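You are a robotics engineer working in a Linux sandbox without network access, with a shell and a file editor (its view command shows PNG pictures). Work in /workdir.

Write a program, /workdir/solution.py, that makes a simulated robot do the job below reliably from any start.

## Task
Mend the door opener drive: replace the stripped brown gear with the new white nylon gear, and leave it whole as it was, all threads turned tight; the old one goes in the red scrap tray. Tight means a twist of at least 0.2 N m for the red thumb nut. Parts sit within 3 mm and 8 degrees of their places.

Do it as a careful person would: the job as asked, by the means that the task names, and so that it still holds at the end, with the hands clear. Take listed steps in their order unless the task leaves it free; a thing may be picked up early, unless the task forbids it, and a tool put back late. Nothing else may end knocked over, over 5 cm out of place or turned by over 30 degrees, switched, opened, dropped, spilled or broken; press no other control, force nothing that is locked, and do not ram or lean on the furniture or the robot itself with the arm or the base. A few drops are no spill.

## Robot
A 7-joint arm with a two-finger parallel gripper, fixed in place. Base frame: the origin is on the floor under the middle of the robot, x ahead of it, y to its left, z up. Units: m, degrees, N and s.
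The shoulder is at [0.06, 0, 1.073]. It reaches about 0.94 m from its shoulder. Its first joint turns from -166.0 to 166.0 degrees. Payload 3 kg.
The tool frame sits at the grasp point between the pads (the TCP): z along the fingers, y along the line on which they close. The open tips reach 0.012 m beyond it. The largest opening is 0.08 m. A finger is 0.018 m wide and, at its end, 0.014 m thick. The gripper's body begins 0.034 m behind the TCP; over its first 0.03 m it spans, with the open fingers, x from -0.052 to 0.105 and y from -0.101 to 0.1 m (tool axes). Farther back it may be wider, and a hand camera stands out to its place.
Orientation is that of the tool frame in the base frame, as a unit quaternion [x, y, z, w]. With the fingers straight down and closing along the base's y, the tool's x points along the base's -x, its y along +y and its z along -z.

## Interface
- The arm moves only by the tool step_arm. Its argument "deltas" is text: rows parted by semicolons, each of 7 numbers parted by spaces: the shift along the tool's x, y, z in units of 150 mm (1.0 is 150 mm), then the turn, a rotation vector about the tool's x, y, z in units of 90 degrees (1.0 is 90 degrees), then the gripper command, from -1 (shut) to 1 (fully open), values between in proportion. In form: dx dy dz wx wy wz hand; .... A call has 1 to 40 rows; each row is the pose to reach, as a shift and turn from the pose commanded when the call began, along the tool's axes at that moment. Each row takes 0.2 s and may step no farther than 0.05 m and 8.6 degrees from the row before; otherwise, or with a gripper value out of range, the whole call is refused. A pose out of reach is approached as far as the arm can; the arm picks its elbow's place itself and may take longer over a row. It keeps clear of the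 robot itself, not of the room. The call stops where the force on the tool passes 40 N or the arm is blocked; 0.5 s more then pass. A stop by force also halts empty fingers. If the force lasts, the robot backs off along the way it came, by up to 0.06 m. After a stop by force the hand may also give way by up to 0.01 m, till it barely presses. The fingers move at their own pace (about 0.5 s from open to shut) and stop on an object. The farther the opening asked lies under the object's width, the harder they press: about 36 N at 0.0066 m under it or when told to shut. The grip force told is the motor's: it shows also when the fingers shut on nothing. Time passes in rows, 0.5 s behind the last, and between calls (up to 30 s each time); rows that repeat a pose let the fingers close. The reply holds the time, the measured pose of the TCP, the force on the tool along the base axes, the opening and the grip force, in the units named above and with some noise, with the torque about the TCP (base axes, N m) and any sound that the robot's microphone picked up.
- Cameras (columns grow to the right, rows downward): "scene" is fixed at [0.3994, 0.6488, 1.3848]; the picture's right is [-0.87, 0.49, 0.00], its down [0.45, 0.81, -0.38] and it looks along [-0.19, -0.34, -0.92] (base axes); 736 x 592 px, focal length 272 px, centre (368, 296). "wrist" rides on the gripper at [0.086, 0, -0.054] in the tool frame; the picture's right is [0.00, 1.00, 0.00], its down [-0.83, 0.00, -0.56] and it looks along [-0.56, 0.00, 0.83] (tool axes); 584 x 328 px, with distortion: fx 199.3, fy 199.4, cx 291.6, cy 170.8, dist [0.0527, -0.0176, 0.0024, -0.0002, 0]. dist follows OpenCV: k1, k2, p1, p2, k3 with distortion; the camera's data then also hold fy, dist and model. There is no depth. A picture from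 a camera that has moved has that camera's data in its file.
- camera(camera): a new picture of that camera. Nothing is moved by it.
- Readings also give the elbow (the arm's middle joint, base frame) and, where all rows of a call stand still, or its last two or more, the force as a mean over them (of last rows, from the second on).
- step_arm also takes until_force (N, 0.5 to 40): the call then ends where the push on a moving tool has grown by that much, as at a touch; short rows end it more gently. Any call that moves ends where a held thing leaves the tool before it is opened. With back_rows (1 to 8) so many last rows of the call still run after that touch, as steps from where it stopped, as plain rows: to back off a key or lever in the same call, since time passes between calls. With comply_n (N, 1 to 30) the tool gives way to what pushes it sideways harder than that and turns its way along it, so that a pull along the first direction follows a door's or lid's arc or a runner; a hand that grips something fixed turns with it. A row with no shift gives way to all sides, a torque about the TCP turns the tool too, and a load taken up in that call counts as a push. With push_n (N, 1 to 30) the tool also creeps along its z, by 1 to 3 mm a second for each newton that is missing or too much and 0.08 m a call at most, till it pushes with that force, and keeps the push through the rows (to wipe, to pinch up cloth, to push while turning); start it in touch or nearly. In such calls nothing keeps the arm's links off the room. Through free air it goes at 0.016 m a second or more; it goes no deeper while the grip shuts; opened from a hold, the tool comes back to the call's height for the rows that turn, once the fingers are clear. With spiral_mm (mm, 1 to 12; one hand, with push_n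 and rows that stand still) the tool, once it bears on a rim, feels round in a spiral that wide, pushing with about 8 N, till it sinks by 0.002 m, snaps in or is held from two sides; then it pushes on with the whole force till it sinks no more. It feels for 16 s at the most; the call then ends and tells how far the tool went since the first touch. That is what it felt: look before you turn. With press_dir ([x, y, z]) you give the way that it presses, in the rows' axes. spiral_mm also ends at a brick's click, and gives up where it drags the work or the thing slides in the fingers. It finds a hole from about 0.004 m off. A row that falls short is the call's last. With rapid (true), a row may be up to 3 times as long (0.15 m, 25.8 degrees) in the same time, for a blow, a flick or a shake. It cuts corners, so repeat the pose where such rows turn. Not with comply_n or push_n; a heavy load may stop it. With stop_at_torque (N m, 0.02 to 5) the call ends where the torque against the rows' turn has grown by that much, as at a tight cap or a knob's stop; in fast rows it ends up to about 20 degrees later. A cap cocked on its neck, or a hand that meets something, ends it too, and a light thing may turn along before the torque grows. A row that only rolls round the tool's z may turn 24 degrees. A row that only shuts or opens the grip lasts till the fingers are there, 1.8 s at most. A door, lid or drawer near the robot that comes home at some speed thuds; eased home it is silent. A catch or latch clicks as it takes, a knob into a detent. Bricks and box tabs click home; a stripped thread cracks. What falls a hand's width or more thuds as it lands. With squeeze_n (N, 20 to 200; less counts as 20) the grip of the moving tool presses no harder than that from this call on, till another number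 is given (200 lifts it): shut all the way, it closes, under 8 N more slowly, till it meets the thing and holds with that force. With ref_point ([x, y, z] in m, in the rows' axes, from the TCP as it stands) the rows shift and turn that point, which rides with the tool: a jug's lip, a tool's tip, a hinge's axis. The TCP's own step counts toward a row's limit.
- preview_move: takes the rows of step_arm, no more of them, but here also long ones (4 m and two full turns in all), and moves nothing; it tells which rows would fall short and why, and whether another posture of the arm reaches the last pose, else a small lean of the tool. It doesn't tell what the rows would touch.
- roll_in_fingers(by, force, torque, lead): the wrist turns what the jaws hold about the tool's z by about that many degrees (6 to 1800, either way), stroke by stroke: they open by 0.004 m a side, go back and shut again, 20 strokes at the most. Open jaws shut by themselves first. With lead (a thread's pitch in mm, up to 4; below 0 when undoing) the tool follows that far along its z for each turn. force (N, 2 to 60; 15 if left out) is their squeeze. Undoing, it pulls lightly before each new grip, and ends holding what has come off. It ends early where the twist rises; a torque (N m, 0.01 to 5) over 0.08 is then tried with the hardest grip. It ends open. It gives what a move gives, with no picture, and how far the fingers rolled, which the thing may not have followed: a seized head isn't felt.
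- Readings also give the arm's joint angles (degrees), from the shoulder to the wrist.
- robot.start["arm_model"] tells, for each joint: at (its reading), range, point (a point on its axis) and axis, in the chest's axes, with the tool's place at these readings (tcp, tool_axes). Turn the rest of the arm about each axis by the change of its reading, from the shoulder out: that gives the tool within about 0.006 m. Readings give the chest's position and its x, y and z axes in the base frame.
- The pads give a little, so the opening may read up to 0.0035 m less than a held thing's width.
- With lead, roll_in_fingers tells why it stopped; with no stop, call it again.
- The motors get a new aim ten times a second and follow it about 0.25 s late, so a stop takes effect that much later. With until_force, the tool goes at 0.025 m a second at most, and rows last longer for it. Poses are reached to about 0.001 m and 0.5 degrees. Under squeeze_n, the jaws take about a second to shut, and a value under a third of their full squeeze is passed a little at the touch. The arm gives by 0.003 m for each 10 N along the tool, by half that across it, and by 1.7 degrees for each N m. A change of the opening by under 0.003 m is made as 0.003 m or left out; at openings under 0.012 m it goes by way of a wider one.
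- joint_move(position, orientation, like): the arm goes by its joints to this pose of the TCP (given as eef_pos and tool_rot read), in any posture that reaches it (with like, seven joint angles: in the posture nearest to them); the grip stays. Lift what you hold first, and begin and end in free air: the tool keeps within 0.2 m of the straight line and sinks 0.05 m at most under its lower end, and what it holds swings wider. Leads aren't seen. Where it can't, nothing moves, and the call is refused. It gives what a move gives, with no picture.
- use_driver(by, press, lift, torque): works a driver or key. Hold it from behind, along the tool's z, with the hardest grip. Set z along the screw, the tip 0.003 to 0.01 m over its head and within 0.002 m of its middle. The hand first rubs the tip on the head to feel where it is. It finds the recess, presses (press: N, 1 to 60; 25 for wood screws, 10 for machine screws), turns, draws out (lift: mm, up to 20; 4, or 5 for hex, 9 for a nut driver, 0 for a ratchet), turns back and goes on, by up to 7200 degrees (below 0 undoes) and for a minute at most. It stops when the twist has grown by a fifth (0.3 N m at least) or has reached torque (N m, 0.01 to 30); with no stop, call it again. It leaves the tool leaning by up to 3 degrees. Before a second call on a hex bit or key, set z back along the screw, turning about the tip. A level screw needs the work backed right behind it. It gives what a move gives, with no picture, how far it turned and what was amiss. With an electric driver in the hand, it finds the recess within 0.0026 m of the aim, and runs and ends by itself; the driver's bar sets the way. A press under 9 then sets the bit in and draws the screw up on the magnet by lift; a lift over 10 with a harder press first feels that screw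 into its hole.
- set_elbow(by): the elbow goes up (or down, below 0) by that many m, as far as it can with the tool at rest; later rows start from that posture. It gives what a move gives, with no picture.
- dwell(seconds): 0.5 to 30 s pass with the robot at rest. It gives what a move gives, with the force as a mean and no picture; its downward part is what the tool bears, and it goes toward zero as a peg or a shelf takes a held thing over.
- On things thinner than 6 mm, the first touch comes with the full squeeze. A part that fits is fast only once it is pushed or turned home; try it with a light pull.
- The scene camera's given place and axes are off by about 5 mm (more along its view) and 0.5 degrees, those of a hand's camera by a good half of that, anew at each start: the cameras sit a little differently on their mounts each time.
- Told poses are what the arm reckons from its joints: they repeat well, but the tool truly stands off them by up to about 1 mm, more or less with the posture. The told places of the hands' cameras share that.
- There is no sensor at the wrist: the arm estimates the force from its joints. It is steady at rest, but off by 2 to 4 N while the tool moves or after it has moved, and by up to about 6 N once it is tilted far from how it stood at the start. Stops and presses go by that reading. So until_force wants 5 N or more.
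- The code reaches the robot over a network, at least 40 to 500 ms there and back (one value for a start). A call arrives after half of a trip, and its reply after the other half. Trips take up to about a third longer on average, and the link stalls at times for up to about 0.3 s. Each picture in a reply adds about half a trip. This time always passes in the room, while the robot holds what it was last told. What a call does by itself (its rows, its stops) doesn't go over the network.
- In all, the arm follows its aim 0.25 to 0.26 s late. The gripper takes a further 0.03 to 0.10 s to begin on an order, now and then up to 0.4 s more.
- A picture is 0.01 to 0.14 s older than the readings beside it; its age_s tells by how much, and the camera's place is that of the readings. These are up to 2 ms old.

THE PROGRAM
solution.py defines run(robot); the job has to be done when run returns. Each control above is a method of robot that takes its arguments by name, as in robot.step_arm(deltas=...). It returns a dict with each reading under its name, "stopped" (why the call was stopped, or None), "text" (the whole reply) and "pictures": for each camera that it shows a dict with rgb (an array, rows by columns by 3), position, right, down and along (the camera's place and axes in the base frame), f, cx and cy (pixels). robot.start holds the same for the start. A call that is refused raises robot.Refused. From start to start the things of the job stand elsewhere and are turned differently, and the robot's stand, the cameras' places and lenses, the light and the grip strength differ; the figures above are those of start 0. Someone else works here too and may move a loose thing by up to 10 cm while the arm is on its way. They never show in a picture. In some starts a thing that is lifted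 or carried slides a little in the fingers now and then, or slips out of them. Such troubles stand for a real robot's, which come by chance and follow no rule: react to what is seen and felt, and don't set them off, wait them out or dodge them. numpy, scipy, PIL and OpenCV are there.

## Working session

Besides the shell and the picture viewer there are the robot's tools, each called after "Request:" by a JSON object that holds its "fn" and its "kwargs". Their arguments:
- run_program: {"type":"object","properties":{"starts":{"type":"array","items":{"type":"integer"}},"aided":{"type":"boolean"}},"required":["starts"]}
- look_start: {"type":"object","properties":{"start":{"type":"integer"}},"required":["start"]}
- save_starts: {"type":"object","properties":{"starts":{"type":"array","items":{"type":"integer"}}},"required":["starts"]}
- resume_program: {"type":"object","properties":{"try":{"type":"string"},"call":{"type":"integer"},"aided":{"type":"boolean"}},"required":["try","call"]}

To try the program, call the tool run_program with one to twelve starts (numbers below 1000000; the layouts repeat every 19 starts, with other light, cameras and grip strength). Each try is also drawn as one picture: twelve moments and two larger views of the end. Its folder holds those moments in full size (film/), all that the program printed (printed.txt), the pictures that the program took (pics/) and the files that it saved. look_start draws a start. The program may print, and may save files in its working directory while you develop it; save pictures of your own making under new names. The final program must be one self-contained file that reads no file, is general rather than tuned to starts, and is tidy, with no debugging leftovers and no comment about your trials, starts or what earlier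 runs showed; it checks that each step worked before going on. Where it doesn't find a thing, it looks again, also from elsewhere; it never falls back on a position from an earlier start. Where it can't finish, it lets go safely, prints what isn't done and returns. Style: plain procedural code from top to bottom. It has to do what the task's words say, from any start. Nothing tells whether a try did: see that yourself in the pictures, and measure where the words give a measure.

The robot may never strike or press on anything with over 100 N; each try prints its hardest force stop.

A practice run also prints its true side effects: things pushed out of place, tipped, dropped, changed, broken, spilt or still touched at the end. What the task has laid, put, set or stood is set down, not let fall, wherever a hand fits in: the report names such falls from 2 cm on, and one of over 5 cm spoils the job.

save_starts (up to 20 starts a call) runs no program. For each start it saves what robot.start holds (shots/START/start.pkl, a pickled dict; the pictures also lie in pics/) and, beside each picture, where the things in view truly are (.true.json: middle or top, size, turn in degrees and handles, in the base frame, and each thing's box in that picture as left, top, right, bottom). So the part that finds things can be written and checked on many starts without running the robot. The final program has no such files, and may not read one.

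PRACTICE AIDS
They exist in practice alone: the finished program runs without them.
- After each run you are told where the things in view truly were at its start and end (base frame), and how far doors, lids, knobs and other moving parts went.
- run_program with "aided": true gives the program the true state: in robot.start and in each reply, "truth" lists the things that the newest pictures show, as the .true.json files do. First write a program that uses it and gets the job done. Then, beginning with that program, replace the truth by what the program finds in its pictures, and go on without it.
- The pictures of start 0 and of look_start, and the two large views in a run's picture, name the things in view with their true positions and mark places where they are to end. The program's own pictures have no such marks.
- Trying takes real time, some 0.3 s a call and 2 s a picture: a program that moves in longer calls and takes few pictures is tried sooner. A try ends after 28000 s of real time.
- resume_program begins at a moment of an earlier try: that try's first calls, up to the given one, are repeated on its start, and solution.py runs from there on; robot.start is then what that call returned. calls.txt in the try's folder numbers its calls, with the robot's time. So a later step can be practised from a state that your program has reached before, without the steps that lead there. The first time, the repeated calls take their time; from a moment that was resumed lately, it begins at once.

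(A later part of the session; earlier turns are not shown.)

```bash
cd /workdir && cat dev/p4_job.py; cat dev/p9_debug.py; cat dev/build.py
```

```text
# Finding things

def overview(robot, along=0.0, back=0.11):
    """A picture of the bench from high over the drive's near side."""
    set_jaws(robot, arm['jaws'] if held_by('hand') else 0.08)
    point = apply(frame(*pose_of('drive')[:2, 3], bench['height'], front_yaw()), [back, along, 0.36])
    radius, bearing, height, _, _, twist = to_polar(tool_pose(point, front_yaw()))
    travel(robot, from_polar(np.clip(radius, 0.4, 0.7), bearing, height, twist=twist))
    return look(robot)


def find_drive(robot):
    """Turns about the robot until the drive is in view, then measures it from close by."""
    set_jaws(robot, 0.08)
    view, bearing = look(robot), azimuth(arm['pose'][:3, 3])
    align_camera(view)
    sweep = [bearing + turn for turn in (0, -40, 40, -80, 80, -120, 120, -160, -200)]
    sweep = [from_polar(radius, angle, 1.12) for radius in (0.48, 0.56) for angle in sweep
             if abs(angle) < 150]
    while not spot_drive(view):
        if not sweep:
            raise RuntimeError('the drive was not found')
        travel(robot, sweep.pop(0))
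        view = look(robot)

    bench['view'] = overview(robot)
    follow_drive(bench['view'], 0.012)
    for height in (0.185, 0.2, 0.22):
        travel(robot, tool_pose(pose_of('drive')[:3, 3] + [0, 0, height], front_yaw()))
        view = look(robot)
        ways = []
        for pose in (pose_of('drive'), turned(pose_of('drive'), 180)):
            record_drive(pose)
            pose = track(view, 'drive', pose, 0.006)[0]
            record_drive(pose)
            ways.append((track(view, 'sprocket', pose_of('sprocket'), 0.002)[1], pose))
        score, pose = max(ways, key=lambda way: way[0])
        record_drive(pose)
        debug('ways', [way[0] for way in ways])  #D
        if score > SEEN:
            edges = visible_edges(view, 'drive', pose)
            record_drive(refine(view, edges, pose, [0.003] * 3 + [0, 0, 3], calibrate=True))
            bench['height'] = pose_of('drive')[2, 3]
            debug('mount', difference(np.eye(4), arm['mount']) * ([1000] * 3 + [1] * 3), 'bench', bench['height'] * 1000)  #D
            tell('drive', support(view, placed(pose_of('drive'), edges)))  #D
            return
    raise RuntimeError('the drive does not look as it should')


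def find_leaflet(robot):
    """The leaflet leans behind the drive, where the hand has to keep clear of it."""
    behind = frame(*pose_of('drive')[:3, 3], front_yaw() + 90) @ frame(0, 0.3, 0) @ LEAFLET_STANCE
    for view in itertools.chain([bench['view']], (overview(robot, 0, back) for back in (0, -0.05))):
        for pose in hunt(view, 'leaflet', behind, 0.2, 45, 0.1):
            pose, score = track(view, 'leaflet', pose, 0.01)
            if score > 0.45:
                record('leaflet', 'bench', pose)
                tell('leaflet', score)  #D
                return


def follow_drive(view, radius=0.004):
    """Brings the drive's pose up to date, in case it was nudged."""
    pose, score = track(view, 'drive', pose_of('drive'), radius, rise=0.0003)
    if score < 0.35:
        pose, score = track(view, 'drive', pose_of('drive'), 0.02, 10, 0.0003)
    debug('drive moved', difference(pose_of('drive'), pose) * ([1000] * 3 + [1] * 3), 'edges %.2f' % score)  #D
    if score > 0.35:
        pose[2, 3] = bench['height']
        record('drive', 'bench', pose)


def inspect(robot, name):
    """Measures a thing from over the place where it should be; tells whether it is there."""
    holder, shape = things[name][0], MODELS[name]
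    tool = grip_pose(name)
    set_jaws(robot, shape['jaws'] * MM)
    hover(robot, tool, 0.07)
    view = bench['close view'] = look(robot)
    if holder == 'drive':
        follow_drive(view)
        guess = seat_pose(name, yaw_of(things[name][1]))
        pose, score = track(view, name, guess, 0, rise=0.003)
        if score < 1.5 * SEEN and 'free' in shape:
            higher = track(view, name, guess, 0, rise=shape['free'] * MM)
            pose, score = max((pose, score), higher, key=lambda fit: fit[1])
    else:
        pose, score = track(view, name, pose_of(name), 0.015, 6 if shape['pitch'] > 90 else None)
    debug('inspect', name, holder, difference(pose_of(name), pose) * ([1000] * 3 + [1] * 3), 'edges %.2f' % score)  #D
    if score > SEEN:
        record(name, holder, pose)
        tell(name, score)  #D
    return score > SEEN


def locate(robot, name):
    """Looks for a thing where it was last, and then all over the bench."""
    if name in things and inspect(robot, name):
        return
    last = things.get(name)
    start = pose_of(name if last else 'drive')
    start = frame(*start[:2, 3], bench['height'], yaw_of(start))
    views = (overview(robot, *place) for place in ((0, 0.11), (0.25, 0.1), (-0.25, 0.1), (0, -0.05)))
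    for view in itertools.chain([bench['close view' if last else 'view']], views):
        things.pop(name, None)
        for guess in hunt(view, name, start, 0.5):
            record(name, 'bench', guess)
            try:
                if inspect(robot, name):
                    return
            except RuntimeError as trouble:
                print('Could not look closer: %s.' % trouble)
    things.pop(name, None)
    if last:
        things[name] = last
    raise RuntimeError('the %s was not found' % name)


# Handling parts

def holding(name):
    return abs(arm['opening'] - MODELS[name]['width'] * MM) < 0.003


def check_hold(name):
    if not holding(name):
        raise RuntimeError('the %s is not in the fingers' % name)


def take_hold(name):
    """Notes a part as held. It looks the same every so many degrees, so its yaw is the tool's."""
    pose, pitch = pose_of(name), MODELS[name]['pitch']
    twist = to_polar(arm['pose'])[[1, 5]].sum() + 180 - yaw_of(pose)
    record(name, 'hand', turned(pose, twist - (wrap(twist, pitch) if pitch else 0)))


def unscrew(robot, name, tool):
    for _ in range(8):
        note(robot.roll_in_fingers(by=-1800, force=30, lead=-THREAD_PITCH))
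        if holding(name):
            arm['jaws'] = 0.0
            record(name, 'hand', arm['pose'] @ np.linalg.inv(square_grip(name)))
            return
        move(robot, raised(tool, arm['pose'][2, 3] - tool[2, 3]))
    raise RuntimeError('the %s does not come off' % name)


def tighten(robot, name, tool):
    for _ in range(8):
        stopped = note(robot.roll_in_fingers(by=1800, force=30, torque=NUT_TORQUE,
                                             lead=THREAD_PITCH))
        arm['jaws'] = MODELS[name]['jaws'] * MM
        if stopped and arm['pose'][2, 3] - tool[2, 3] < 0.003:
            return
        move(robot, raised(tool, arm['pose'][2, 3] - tool[2, 3]))
    raise RuntimeError('the %s does not get tight' % name)


def pick_up(robot, name):
    """Takes a part that has just been located, and lifts it off the bench or its pins."""
    shape, tool = MODELS[name], grip_pose(name)
    on_drive = things[name][0] == 'drive'
    above = shape['solids'][-1, 5] - shape['grip'] * MM + 0.022
    hover(robot, tool, 0.07)
    move(robot, raised(tool, above + 0.012), 0.015)
    if feel(robot, tool, 8, 0.004) and arm['pose'][2, 3] - tool[2, 3] > 0.002:
        raise RuntimeError('the fingers met something over the %s' % name)
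    if on_drive and name in NUTS:
        unscrew(robot, name, tool)
    else:
        set_jaws(robot, 0.0)
        check_hold(name)
        take_hold(name)
    move(robot, raised(arm['pose'], shape['free'] * MM if on_drive else 0.015), 0.005)
    check_hold(name)


def measure_hold(view, name):
    """Measures how the part sits in the fingers; tells whether that is square."""
    square = view['tool'] @ np.linalg.inv(square_grip(name))
    pose, score = track(view, name, square, 0.003, min(MODELS[name]['pitch'] / 2, 6), 0.0)
    off = difference(square, pose)
    debug('in hand', name, off * ([1000] * 3 + [1] * 3), 'edges %.2f' % score)  #D
    if score < SEEN or np.linalg.norm(off[:2]) > 0.0015:
        return False
    things[name] = ('hand', np.linalg.inv(view['tool']) @ pose)
    return True


def let_go(robot, name, holder):
    record(name, holder, pose_of(name))
    set_jaws(robot, MODELS[name]['jaws'] * MM)
    move(robot, raised(arm['pose'], 0.04), 0.02)


def set_down(robot, name, holder):
    """Stands the held part on the bench or in the tray."""
    tool = free_place(name) if holder == 'bench' else raised(tray_place(name), -0.011)
    hover(robot, tool, 0.03)
    if holder == 'tray':
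        pose, score = track(look(robot), 'tray', pose_of('tray'), 0.01)
        debug('tray', difference(pose_of('tray'), pose) * ([1000] * 3 + [1] * 3), 'edges %.2f' % score)  #D
        if score < 0.35:
            raise RuntimeError('the tray is not where it was')
    check_hold(name)
    touched = feel(robot, raised(tool, -0.006), 6)
    debug('set down', name, touched, 'high by', (arm['pose'][2, 3] - tool[2, 3]) * 1000)  #D
    if arm['pose'][2, 3] - tool[2, 3] > 0.01:
        raise RuntimeError('the %s met something on its way down' % name)
    part = pose_of(name)
    let_go(robot, name, holder)
    floor = bench['height'] + 0.004 * (holder == 'tray')
    record(name, holder, frame(*part[:2, 3], floor, yaw_of(part)))


def slide_on(robot, name, tool):
    """Lowers the held part onto its pins, rocking and circling it where it hangs."""
    rest = 0.009 if name in NUTS else 0.0015
    feel(robot, raised(tool, -0.003), 8)
    for attempt in range(4):
        height = arm['pose'][2, 3] - tool[2, 3]
        debug('slide on', name, 'high by', height * 1000, 'off', (arm['pose'] - tool)[:2, 3] * 1000)  #D
        check_hold(name)
        if name == 'sprocket' and height < 0.009:
            feel(robot, raised(tool, -0.012), 30)
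            height = arm['pose'][2, 3] - tool[2, 3]
            debug('pressed, high by', height * 1000)  #D
        if height < rest:
            return
        if attempt % 2 == 0 and 'gear' in name:
            rocking = 10 * np.sin(np.linspace(0, 2 * np.pi, 21))
            send(robot, [turned(arm['pose'], angle) for angle in rocking], push_n=5)
        else:
            send(robot, [arm['pose']] * 5, push_n=8, spiral_mm=3)
        feel(robot, raised(arm['pose'], tool[2, 3] - arm['pose'][2, 3] - 0.003), 8)
    raise RuntimeError('the %s does not go down to its seat' % name)


def fit(robot, name):
    """Puts the held part on its seat in the drive, in mesh with the gear before it."""
    shape = MODELS[name]
    driver = {'white gear': 'pinion', 'output gear': 'white gear'}.get(name)
    phase = wrap(-wrap(yaw_of(things[driver][1]), 36) / 2, 18) if driver else 0.0
    turn = seat_turn(name, phase)
    hover(robot, seat_pose(name, turn) @ square_grip(name), shape['free'] * MM)
    view = look(robot)
    check_hold(name)
    if not measure_hold(view, name):
        print('The %s has shifted in the fingers; taking it anew.' % name)
        return set_down(robot, name, 'bench')
    follow_drive(view)
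    tool = release_pose(name, seat_pose(name, turn))
    move(robot, raised(tool, shape['free'] * MM), 0.005)
    slide_on(robot, name, tool)
    if name in NUTS:
        record(name, 'drive', pose_of(name))
        tighten(robot, name, tool)
        arm['tight'].add(name)
    let_go(robot, name, 'drive')
    record(name, 'drive', seat_pose(name, turn))


def recover(robot):
    """After a mishap: lifts the hand, and stands on the bench whatever it still holds."""
    for name in held_by('hand'):
        if arm['opening'] < MODELS[name]['width'] * MM / 2:
            part = pose_of(name)
            on_pin = np.linalg.norm((part - seat_pose(name))[:2, 3]) < 0.004
            record(name, 'drive' if on_pin else 'bench', seat_pose(name) if on_pin
                   else frame(*part[:2, 3], bench['height'], yaw_of(part)))
    if not held_by('hand') and arm['jaws'] < 0.03:
        set_jaws(robot, max(arm['opening'] + 0.012, 0.034))
    move(robot, raised(arm['pose'], 0.055), 0.005)
    for name in held_by('hand'):
        set_down(robot, name, 'bench')


def in_place(name, holder):
    if things[name][0] != holder:
        return False
    if holder != 'drive':
        return True
    height = (pose_of(name) - seat_pose(name))[2, 3]
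    return height < 0.002 and (name not in NUTS or name in arm['tight'])


def bring(robot, name, holder):
    """Moves a part to the bench, the tray or the drive, until a look shows that it is there."""
    mishap = False
    for _ in range(8):
        try:
            if mishap:
                recover(robot)
                mishap = False
            if holder == 'tray' and things[name][0] != 'tray':
                locate(robot, 'tray')
            locate(robot, name)
            if in_place(name, holder):
                return
            pick_up(robot, name)
            if holder == 'drive' and things[name][1][2, 2] < -0.999:
                fit(robot, name)
            else:
                set_down(robot, name, 'bench' if holder == 'drive' else holder)
        except (RuntimeError, robot.Refused) as trouble:
            print('Trying again: %s.' % trouble)
            mishap = True
    raise RuntimeError('the %s could not be brought to the %s' % (name, holder))


def run(robot):
    things.clear()
    bench.update(height=BENCH_HEIGHT)
    arm.update(mount=np.eye(4), jaws=0.08, tight=set())
    note(robot.start)
    steps = ([(name, 'bench') for name in COVERING] + [('brown gear', 'tray')]
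             + [(name, 'drive') for name in ('white gear', *reversed(COVERING))])
    try:
        if not restore(steps):  #D
            find_drive(robot)  #D>
            find_leaflet(robot)  #D>
            locate(robot, 'tray')  #D>
            locate(robot, 'white gear')  #D>
        while steps:
            checkpoint(steps)  #D
            if steps[0][0] == 'white gear':
                inspect(robot, 'pinion')
            bring(robot, *steps[0])
            steps.pop(0)
        overview(robot)
        print('The drive is mended and the old gear is in the scrap tray.')
    except (RuntimeError, robot.Refused) as trouble:
        print('Stopped: %s.' % trouble)
        print('Not done: %s.' % ', '.join('%s to the %s' % step for step in steps))
    finish()  #D


import pickle, base64, time, copy  #D
DEV = dict(calls=-1, truth={}, pics=[], state=None, last=None)  #D
import sys as _sys, os as _os, builtins as _b  #D
LOG = _sys.stdout if __name__ == 'sol' else open('log.txt', 'w')  #D
def print(*a, **k):  #D
    _b.print(*a, **k)  #D
    if 'file' not in k and LOG is not _sys.stdout: _b.print(*a, file=LOG, flush=True)  #D
np.set_printoptions(precision=2, suppress=True, linewidth=200)  #D
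def debug(*words):  #D
    print('  [%.0f #%d]' % (arm.get('t', 0), DEV['calls']), *[('%.2f' % w if isinstance(w, float) else w) for w in words], file=LOG, flush=True)  #D
def trace(reply):  #D
    DEV['calls'] += 1  #D
    arm['t'] = reply.get('t', 0)  #D
    skip = ('t', 'eef_pos', 'tool_rot', 'ft_force', 'torque', 'opening', 'grasp_force', 'joint angles', 'elbow', 'chest position', 'chest axes', "joints allow a turn about the tool's z of", 'truth')  #D
    extra = [l[:260] for l in reply.get('text', '').split('\n') if l.split(':')[0] not in skip + ('stops so far', 'mean force')]  #D
    opts = arm.pop('options', None)  #D
    if (extra or reply.get('stopped') or (opts and (opts[1] or opts[0] == 1))) and DEV['calls'] > 0:  #D
        debug('   reply', opts, 'z %.1f' % (reply['eef_pos'][2] * 1000), 'F', reply['ft_force'], 'T', reply['torque'], 'open', '%.1f' % (reply['opening'] * 1000), extra)  #D
def snap(robot):  #D
    reply = robot.camera(camera='wrist')  #D
    DEV['calls'] += 1  #D
    DEV['truth'] = reply.get('truth') or []  #D
    DEV['pics'].append(dict(call=DEV['calls'], pic=reply['pictures']['wrist'], things=copy.deepcopy(things), arm=copy.deepcopy(arm), height=bench['height'], truth=DEV['truth']))  #D
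    return reply  #D
def tell(name, score):  #D
    key = {'drive': 'door opener', 'tray': 'red scrap', 'white gear': 'white', 'brown gear': 'brown', 'collar': 'collar'}.get(name, 'nut' if name in NUTS else name)  #D
    pose = pose_of(name)  #D
    rows = [t for t in DEV['truth'] if key in t['name'] and 'foot_top_z' in t]  #D
    if rows:  #D
        t = min(rows, key=lambda t: np.linalg.norm(pose[:2, 3] - t['centre'][:2]))  #D
        debug('   truth', name, np.r_[(pose[:2, 3] - t['centre'][:2]) * 1000, (pose[2, 3] - t['foot_top_z'][0]) * 1000, wrap(yaw_of(pose) - t['yaw'], MODELS[name]['pitch'] or 1e-9)].round(1), 'tilt', t['tilt'], 'edges', float(score))  #D
def checkpoint(steps):  #D
    debug('STEP', steps[0], 'left', len(steps))  #D
    pickle.dump((things, arm, bench['height'], {k: v for k, v in bench['view'].items() if k not in ('soft', 'field', 'free', 'camera', 'tool')}, len(steps), DEV['calls']), open('state%d.pkl' % len(steps), 'wb'))  #D
def restore(steps):  #D
    if not DEV['state']:  #D
        return False  #D
    a, b, bench['height'], picture, left, DEV['calls'] = pickle.loads(base64.b64decode(DEV['state']))  #D
    things.update(a); now = dict(arm); arm.update(b, opening=0.08); bench['view'] = make_view(picture); arm.update(pose=now['pose'], opening=now['opening'])  #D
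    del steps[:len(steps) - left]  #D
    return True  #D
def finish():  #D
    pickle.dump(DEV['pics'], open('pics.pkl', 'wb'))  #D
import sys,re,base64
parts=[open('/workdir/dev/%s.py'%p).read() for p in ('p1_shapes','p2_vision','p3_motion','p4_job','p9_debug')]
src=''.join(parts); lines=src.split('\n'); mode=sys.argv[1]
out=[]
if mode=='final':
    for l in ''.join(parts[:4]).split('\n'):
        if l.endswith('#D') or l.endswith('#D!'): continue
        out.append(l[4:-5] if l.endswith('#D>') else l)
    src='\n'.join(out).replace("    view = make_view(robot.camera(camera='wrist')['pictures']['wrist'])\n    return view","    return make_view(robot.camera(camera='wrist')['pictures']['wrist'])")
    open('/workdir/solution.py','w').write(src)
else:
    for l in lines:
        if l.endswith('#D!'): out.pop()
        out.append(l)
    src='\n'.join(out); open('/workdir/dev/sol.py','w').write(src)
    if len(sys.argv)>2: src+="\nDEV['state']=%r\n"%base64.b64encode(open(sys.argv[2],'rb').read())
    if mode=='dev': open('/workdir/solution.py','w').write(src)
```

```bash
cd /workdir && cat dev/x/e2.py; cat dev/lg.py; cat dev/exp.py; ls runs/013_start1 runs/016_start1; tail -30 runs/016_start1/log.txt | cut -c1-220; nproc; free -g
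```

```text
def run(robot):
    things.clear(); arm.update(mount=np.eye(4), jaws=0.08, tight=set()); note(robot.start); restore([0]*14)
    name='bridge'; locate(robot,name); pick_up(robot,name)
    side=lambda: hover(robot, seat_pose(name) @ frame(0,-0.05,0) @ square_grip(name), 0.035)
    side(); view=look(robot); follow_drive(view)
    dead=things[name][1]; measure_hold(view,name)
    rel=np.linalg.inv(square_grip(name)); d=difference(rel,dead); m=difference(rel,things[name][1])
    things[name]=('hand',rel@frame(d[0],m[1],d[2],m[5]))
    real=robot.step_arm; last={}
    class W:
        def step_arm(s,**k): last['r']=real(**k); return last['r']
    def rep(tag):
        r=last['r']; Rm=pose_of('drive')[:3,:3].T; e=difference(seat_pose(name),pose_of(name))
        print(' ',tag,(e[:3]*1000).round(1),e[3:].round(1),'F',(Rm@r['ft_force']).round(0),'T',(Rm@r['torque']).round(1),'S' if r['stopped'] else '-')
    for off,opt in (((0,0,0,0),dict(until_force=20)),((0,-0.0008,0,0),dict(until_force=20)),((0,0,0,0),dict(until_force=20,comply_n=3)),((0,0.0008,0,0),dict(until_force=20,comply_n=3)),((0,0.0008,0,0),dict(until_force=20,comply_n=1.5)),((0,-0.0016,0,0),dict(until_force=20)),((0.001,-0.0008,0,0.4),dict(until_force=20))):
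        tool=release_pose(name,seat_pose(name)@frame(*off)); hover(robot,tool,0.04); move(W(),raised(tool,0.029),0.003)
        print('OFF',np.array(off)*[1000,1000,1,1],opt); rep('a')
        p=path(arm['pose'],raised(tool,-0.004),0.002); send(W(),p+p[-1:]*2,**opt); rep('b')
        move(robot,raised(arm['pose'],0.04),0.005)
        D=pose_of('drive'); side(); follow_drive(look(robot)); print('  drive',(difference(D,pose_of('drive'))*[1e3,1e3,1,1,1,1])[[0,1,5]].round(1))
import sys,re,os
d=sys.argv[1]; f=d+'/log.txt' if os.path.exists(d+'/log.txt') else d+'/printed.txt'
lo,hi=(int(sys.argv[2]),int(sys.argv[3])) if len(sys.argv)>3 else (0,99999); pat=sys.argv[4] if len(sys.argv)>4 else '.'
n=0
for l in open(f):
    m=re.match(r'\s*\[(\d+) #(\d+)\]',l)
    if m: n=int(m.group(2))
    if not lo<=n<=hi: continue
    l=l.replace("the force on the tool changed by as much as was asked; the commanded pose now lies on the row's line, as far along as the tool got",'FORCE')
    l=re.sub(r"'mean force: [^']*',? ?",'',l); l=re.sub(r"'stops so far[^']*',? ?",'',l)
    if re.search(r'reply \(1, \{\}\).*\[\]$',l) : continue
    l=re.sub(r' +',' ',l).replace('until_force','uf').replace('[ ','[').replace('-0. ','0 ').replace('0. ','0 ').replace("'",'').replace('stopped in row','@')
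    if re.search(pat,l): print(l.rstrip()[:260])
import sys,subprocess
subprocess.run(['python3','/workdir/dev/build.py','dev']+sys.argv[2:])
open('/workdir/solution.py','a').write('\n'+open(sys.argv[1]).read())
runs/013_start1:
calls.txt
film.png
pics.pkl
printed.txt
solution.py
state10.pkl
state11.pkl
state12.pkl
state13.pkl
state14.pkl
state4.pkl
state5.pkl
state6.pkl
state7.pkl
state8.pkl
state9.pkl

runs/016_start1:
calls.txt
film
film.png
log.txt
pics
printed.txt
solution.py
OFF [0 0 0 0] {'until_force': 20, 'comply_n': 3}
  a [-0.  -0.3 28.7] [0.1 0.1 0. ] F [ 1.  1. -1.] T [-0.1  0.  -0. ] -
  [1014 #484]    reply (19, {'until_force': 20, 'comply_n': 3}) z 868.2 F [5.4, 5.2, 2.1] T [0.0, 0.09, -0.1] open 35.8 []
  b [-0.  -1.1  3.7] [ 1.4 -0.9  0. ] F [0. 7. 2.] T [-0.1  0.1 -0.1] -
  [1020 #489] drive moved [ 0.01 -0.45  0.03  0.    0.   -0.02] edges 0.69
  drive [ 0.  -0.5 -0. ]
OFF [0.  0.8 0.  0. ] {'until_force': 20, 'comply_n': 3}
  a [-0.3  0.9 29.3] [0.1 0.3 0.2] F [ 1.  0. -1.] T [0.  0.  0.1] -
  [1029 #494]    reply (19, {'until_force': 20, 'comply_n': 3}) z 868.7 F [3.6, 2.9, 2.2] T [0.07, -0.05, -0.12] open 35.8 []
  b [ 0.  -0.8  4.2] [-0.5 -0.7 -0.7] F [1. 5. 2.] T [ 0.1  0.  -0.1] -
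  [1035 #499] drive moved [ 0.19 -0.28  0.07  0.    0.   -0.21] edges 0.65
  drive [ 0.2 -0.3 -0.2]
OFF [0.  0.8 0.  0. ] {'until_force': 20, 'comply_n': 1.5}
  a [ 0.2  0.9 28.7] [-0.   0.1  0.1] F [-0. -1.  1.] T [ 0.  -0.1  0.1] -
  [1045 #504]    reply (19, {'until_force': 20, 'comply_n': 1.5}) z 868.2 F [4.4, 4.0, 1.1] T [0.06, -0.12, 0.09] open 35.8 []
  b [ 0.  -1.1  3.7] [ 0.3 -0.5 -0.4] F [0. 6. 1.] T [ 0.1 -0.   0.1] -
  [1050 #508] drive moved [ 0.26 -0.48  0.06  0.    0.   -0.02] edges 0.66
  drive [ 0.3 -0.5 -0. ]
OFF [ 0.  -1.6  0.   0. ] {'until_force': 20}
  a [-0.1 -1.9 29.9] [0.  0.3 0.3] F [-1. -1.  0.] T [ 0.1 -0.   0. ] -
  [1059 #513]    reply (19, {'until_force': 20}) z 866.4 F [-0.8, 0.7, 12.9] T [-0.3, 0.12, -0.04] open 35.8 []
  b [-0.1 -0.2  1.9] [ 0.2 -0.2  0. ] F [-1. -0. 13.] T [-0.3 -0.1 -0. ] -
  [1066 #519] drive moved [-0.43  0.07 -0.02  0.   -0.   -0.  ] edges 0.64
  drive [-0.4  0.1 -0. ]
OFF [ 1.  -0.8  0.   0.4] {'until_force': 20}
  a [ 1.1 -0.4 28.7] [-0.1 -0.   0.4] F [ 0. -0. -1.] T [ 0.1 -0.2  0. ] -
  [1076 #524]    reply (19, {'until_force': 20}) z 867.8 F [-5.2, -0.1, 15.0] T [-0.14, 0.05, -0.1] open 35.8 []
  b [ 0.6 -0.4  3.3] [ 0.4 -0.1  0.3] F [-4. -4. 15.] T [-0.1 -0.1 -0.1] -
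  [1082 #529] drive moved [ 0.25  0.21 -0.01  0.    0.   -0.05] edges 0.65
  drive [ 0.2  0.2 -0. ]
2
               total        used        free      shared  buff/cache   available
Mem:               3           0           3           0           0           3
Swap:              0           0           0
```

```bash
cd /workdir && grep -n "slide on\|pressed\|in hand\|set down" runs/013_start2/log.txt runs/013_start1/log.txt | cut -c1-170 | sed 's/runs\/013_//; s/\/log.txt//' | head -90; cat dev/fake.py
```

```text
import sys,time; sys.path.insert(0,'/workdir/dev')
from d import *; import sol as S
from sol import *
import os; os.chdir('/tmp')
class R:
    class Refused(Exception): pass
    def __init__(s,L): s.L=L; s.P=toolpose(L[0]['state']); s.o=0.08; s.t=0; s.start=s.rep(); s.n=0; s.minc=1
    def rep(s,st=None): return dict(eef_pos=s.P[:3,3].copy(),tool_rot=Rotation.from_matrix(s.P[:3,:3]).as_quat(),opening=s.o,stopped=st,t=s.t,ft_force=0,torque=0,text='t: 0')
    def step_arm(s,deltas,**k):
        rows=np.array([[float(x) for x in r.split()] for r in deltas.split(';')]); assert len(rows)<=40
        prev=np.eye(4)
        for r in rows:
            M=motion(np.r_[r[:3]*.15,r[3:6]*90]); d=difference(prev,M); prev=M
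            assert np.linalg.norm(d[:3])<=0.05 and np.linalg.norm(d[3:])<=8.6,d
            if S.effort(s.P@M)==np.inf: print('UNREACH',to_polar(s.P@M))
        s.P=s.P@M; s.t+=0.5+0.2*len(rows); s.o=(r[6]+1)*0.04; s.n+=1
        if s.o<0.001: s.o=MODELS[cur[0]]['width']*MM
        return s.rep()
    def roll_in_fingers(s,by,**k):
        s.o=0.027 if by<0 else 0.042; return s.rep('x')
    def camera(s,camera):
        s.t+=0.3; return dict(pictures=dict(wrist=s.L[1]['pic']))
cur=[None]; real_bring=S.bring; real_feel=S.feel
def bring(robot,name,holder):
    cur[0]=name; t0=time.time(); real_bring(robot,name,holder)
    if holder!='drive': l=np.linalg.inv(pose_of('drive'))@pose_of(name); out.append('%s(%d,%d,%d)'%(name[:8],l[0,3]*1e3,l[1,3]*1e3,yaw_of(l)))
S.bring=bring
def feel(robot,goal,force,step=0.002):
    return real_feel(robot,raised(goal,{6:0.006,8:0.003*(step==0.002),30:0.012}[force]),force,step)
S.feel=feel
S.debug=lambda *a:None; S.checkpoint=lambda *a:None; S.finish=lambda:None
for s in map(int,sys.argv[1:]):
    L=log(s); T={t['name']:t for l in L for t in l['truth']}; out=[]
    P=lambda n: frame(*T[n]['centre'][:2],.74,T[n]['yaw'])
    S.spot_drive=lambda v: record_drive(P('door opener drive')) or True
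    S.track=lambda v,n,g,*a,**k:(g,0.6 if n!='sprocket' or abs(wrap(yaw_of(pose_of('drive'))-T['door opener drive']['yaw']))<90 else 0)
    S.refine=lambda v,e,p,*a,**k:p
    S.align_camera=lambda v:0
    S.hunt=lambda v,n,*a:[{'leaflet':lambda:P('leaflet')@LEAFLET_STANCE,'tray':lambda:P('red scrap tray'),'white gear':lambda:P('white nylon gear')}[n]()]
    r=R(L); t0=time.time(); run(r); print(s,'t %.0f calls %d cpu %.0f'%(r.t,r.n,time.time()-t0),*out,flush=True)grep: runs/013_start2/log.txt: No such file or directory
grep: runs/013_start1/log.txt: No such file or directory
```

```bash
cd /workdir && python3 dev/lg.py runs/013_start2 270 600 "slide on|pressed|in hand|uf.: (8|30)" | cut -c1-170 | head -70
```

```text
 [739 #288] in hand white gear [1.01 0.12 -0.01 0 0 -0.09] edges 0.51
 [746 #293] slide on white gear high by 47.22 off [0.1 -0.19]
 [754 #295] slide on white gear high by 0.52 off [-0.1 -0.09]
 [787 #323] in hand collar [-0.85 0.08 0 0 0 0 ] edges 0.71
 [795 #328] slide on collar high by -0.47 off [-0.42 0.75]
 [831 #356] in hand output gear [0.26 0.1 0 0 0 -0.53] edges 0.50
 [840 #361] slide on output gear high by 0.03 off [-0.17 0.18]
 [871 #387] in hand bridge [0.21 0.13 0 0 0 0.33] edges 0.76
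 [875 #389] slide on bridge high by 21.63 off [0.89 0.18]
 [880 #391] slide on bridge high by 12.63 off [1.09 -0.02]
 [885 #393] slide on bridge high by 3.83 off [1.29 -0.02]
 [895 #395] slide on bridge high by 0.83 off [1.09 0.38]
 [929 #424] in hand output-side nut [0.4 0.09 0 0 0 0 ] edges 0.79
 [936 #429] slide on output-side nut high by 7.53 off [0.1 -0.04]
 [1120 #465] in hand motor-side nut [0.24 0.13 0 0 0 0 ] edges 0.78
 [1125 #468] slide on motor-side nut high by 7.73 off [-0.62 0.06]
 [1316 #504] in hand sprocket [-0.66 0.07 0 0 -0.01 -1.92] edges 0.47
 [1324 #509] slide on sprocket high by 1.24 off [0.12 -0.2 ]
 [1326 #510] pressed, high by -0.16
```

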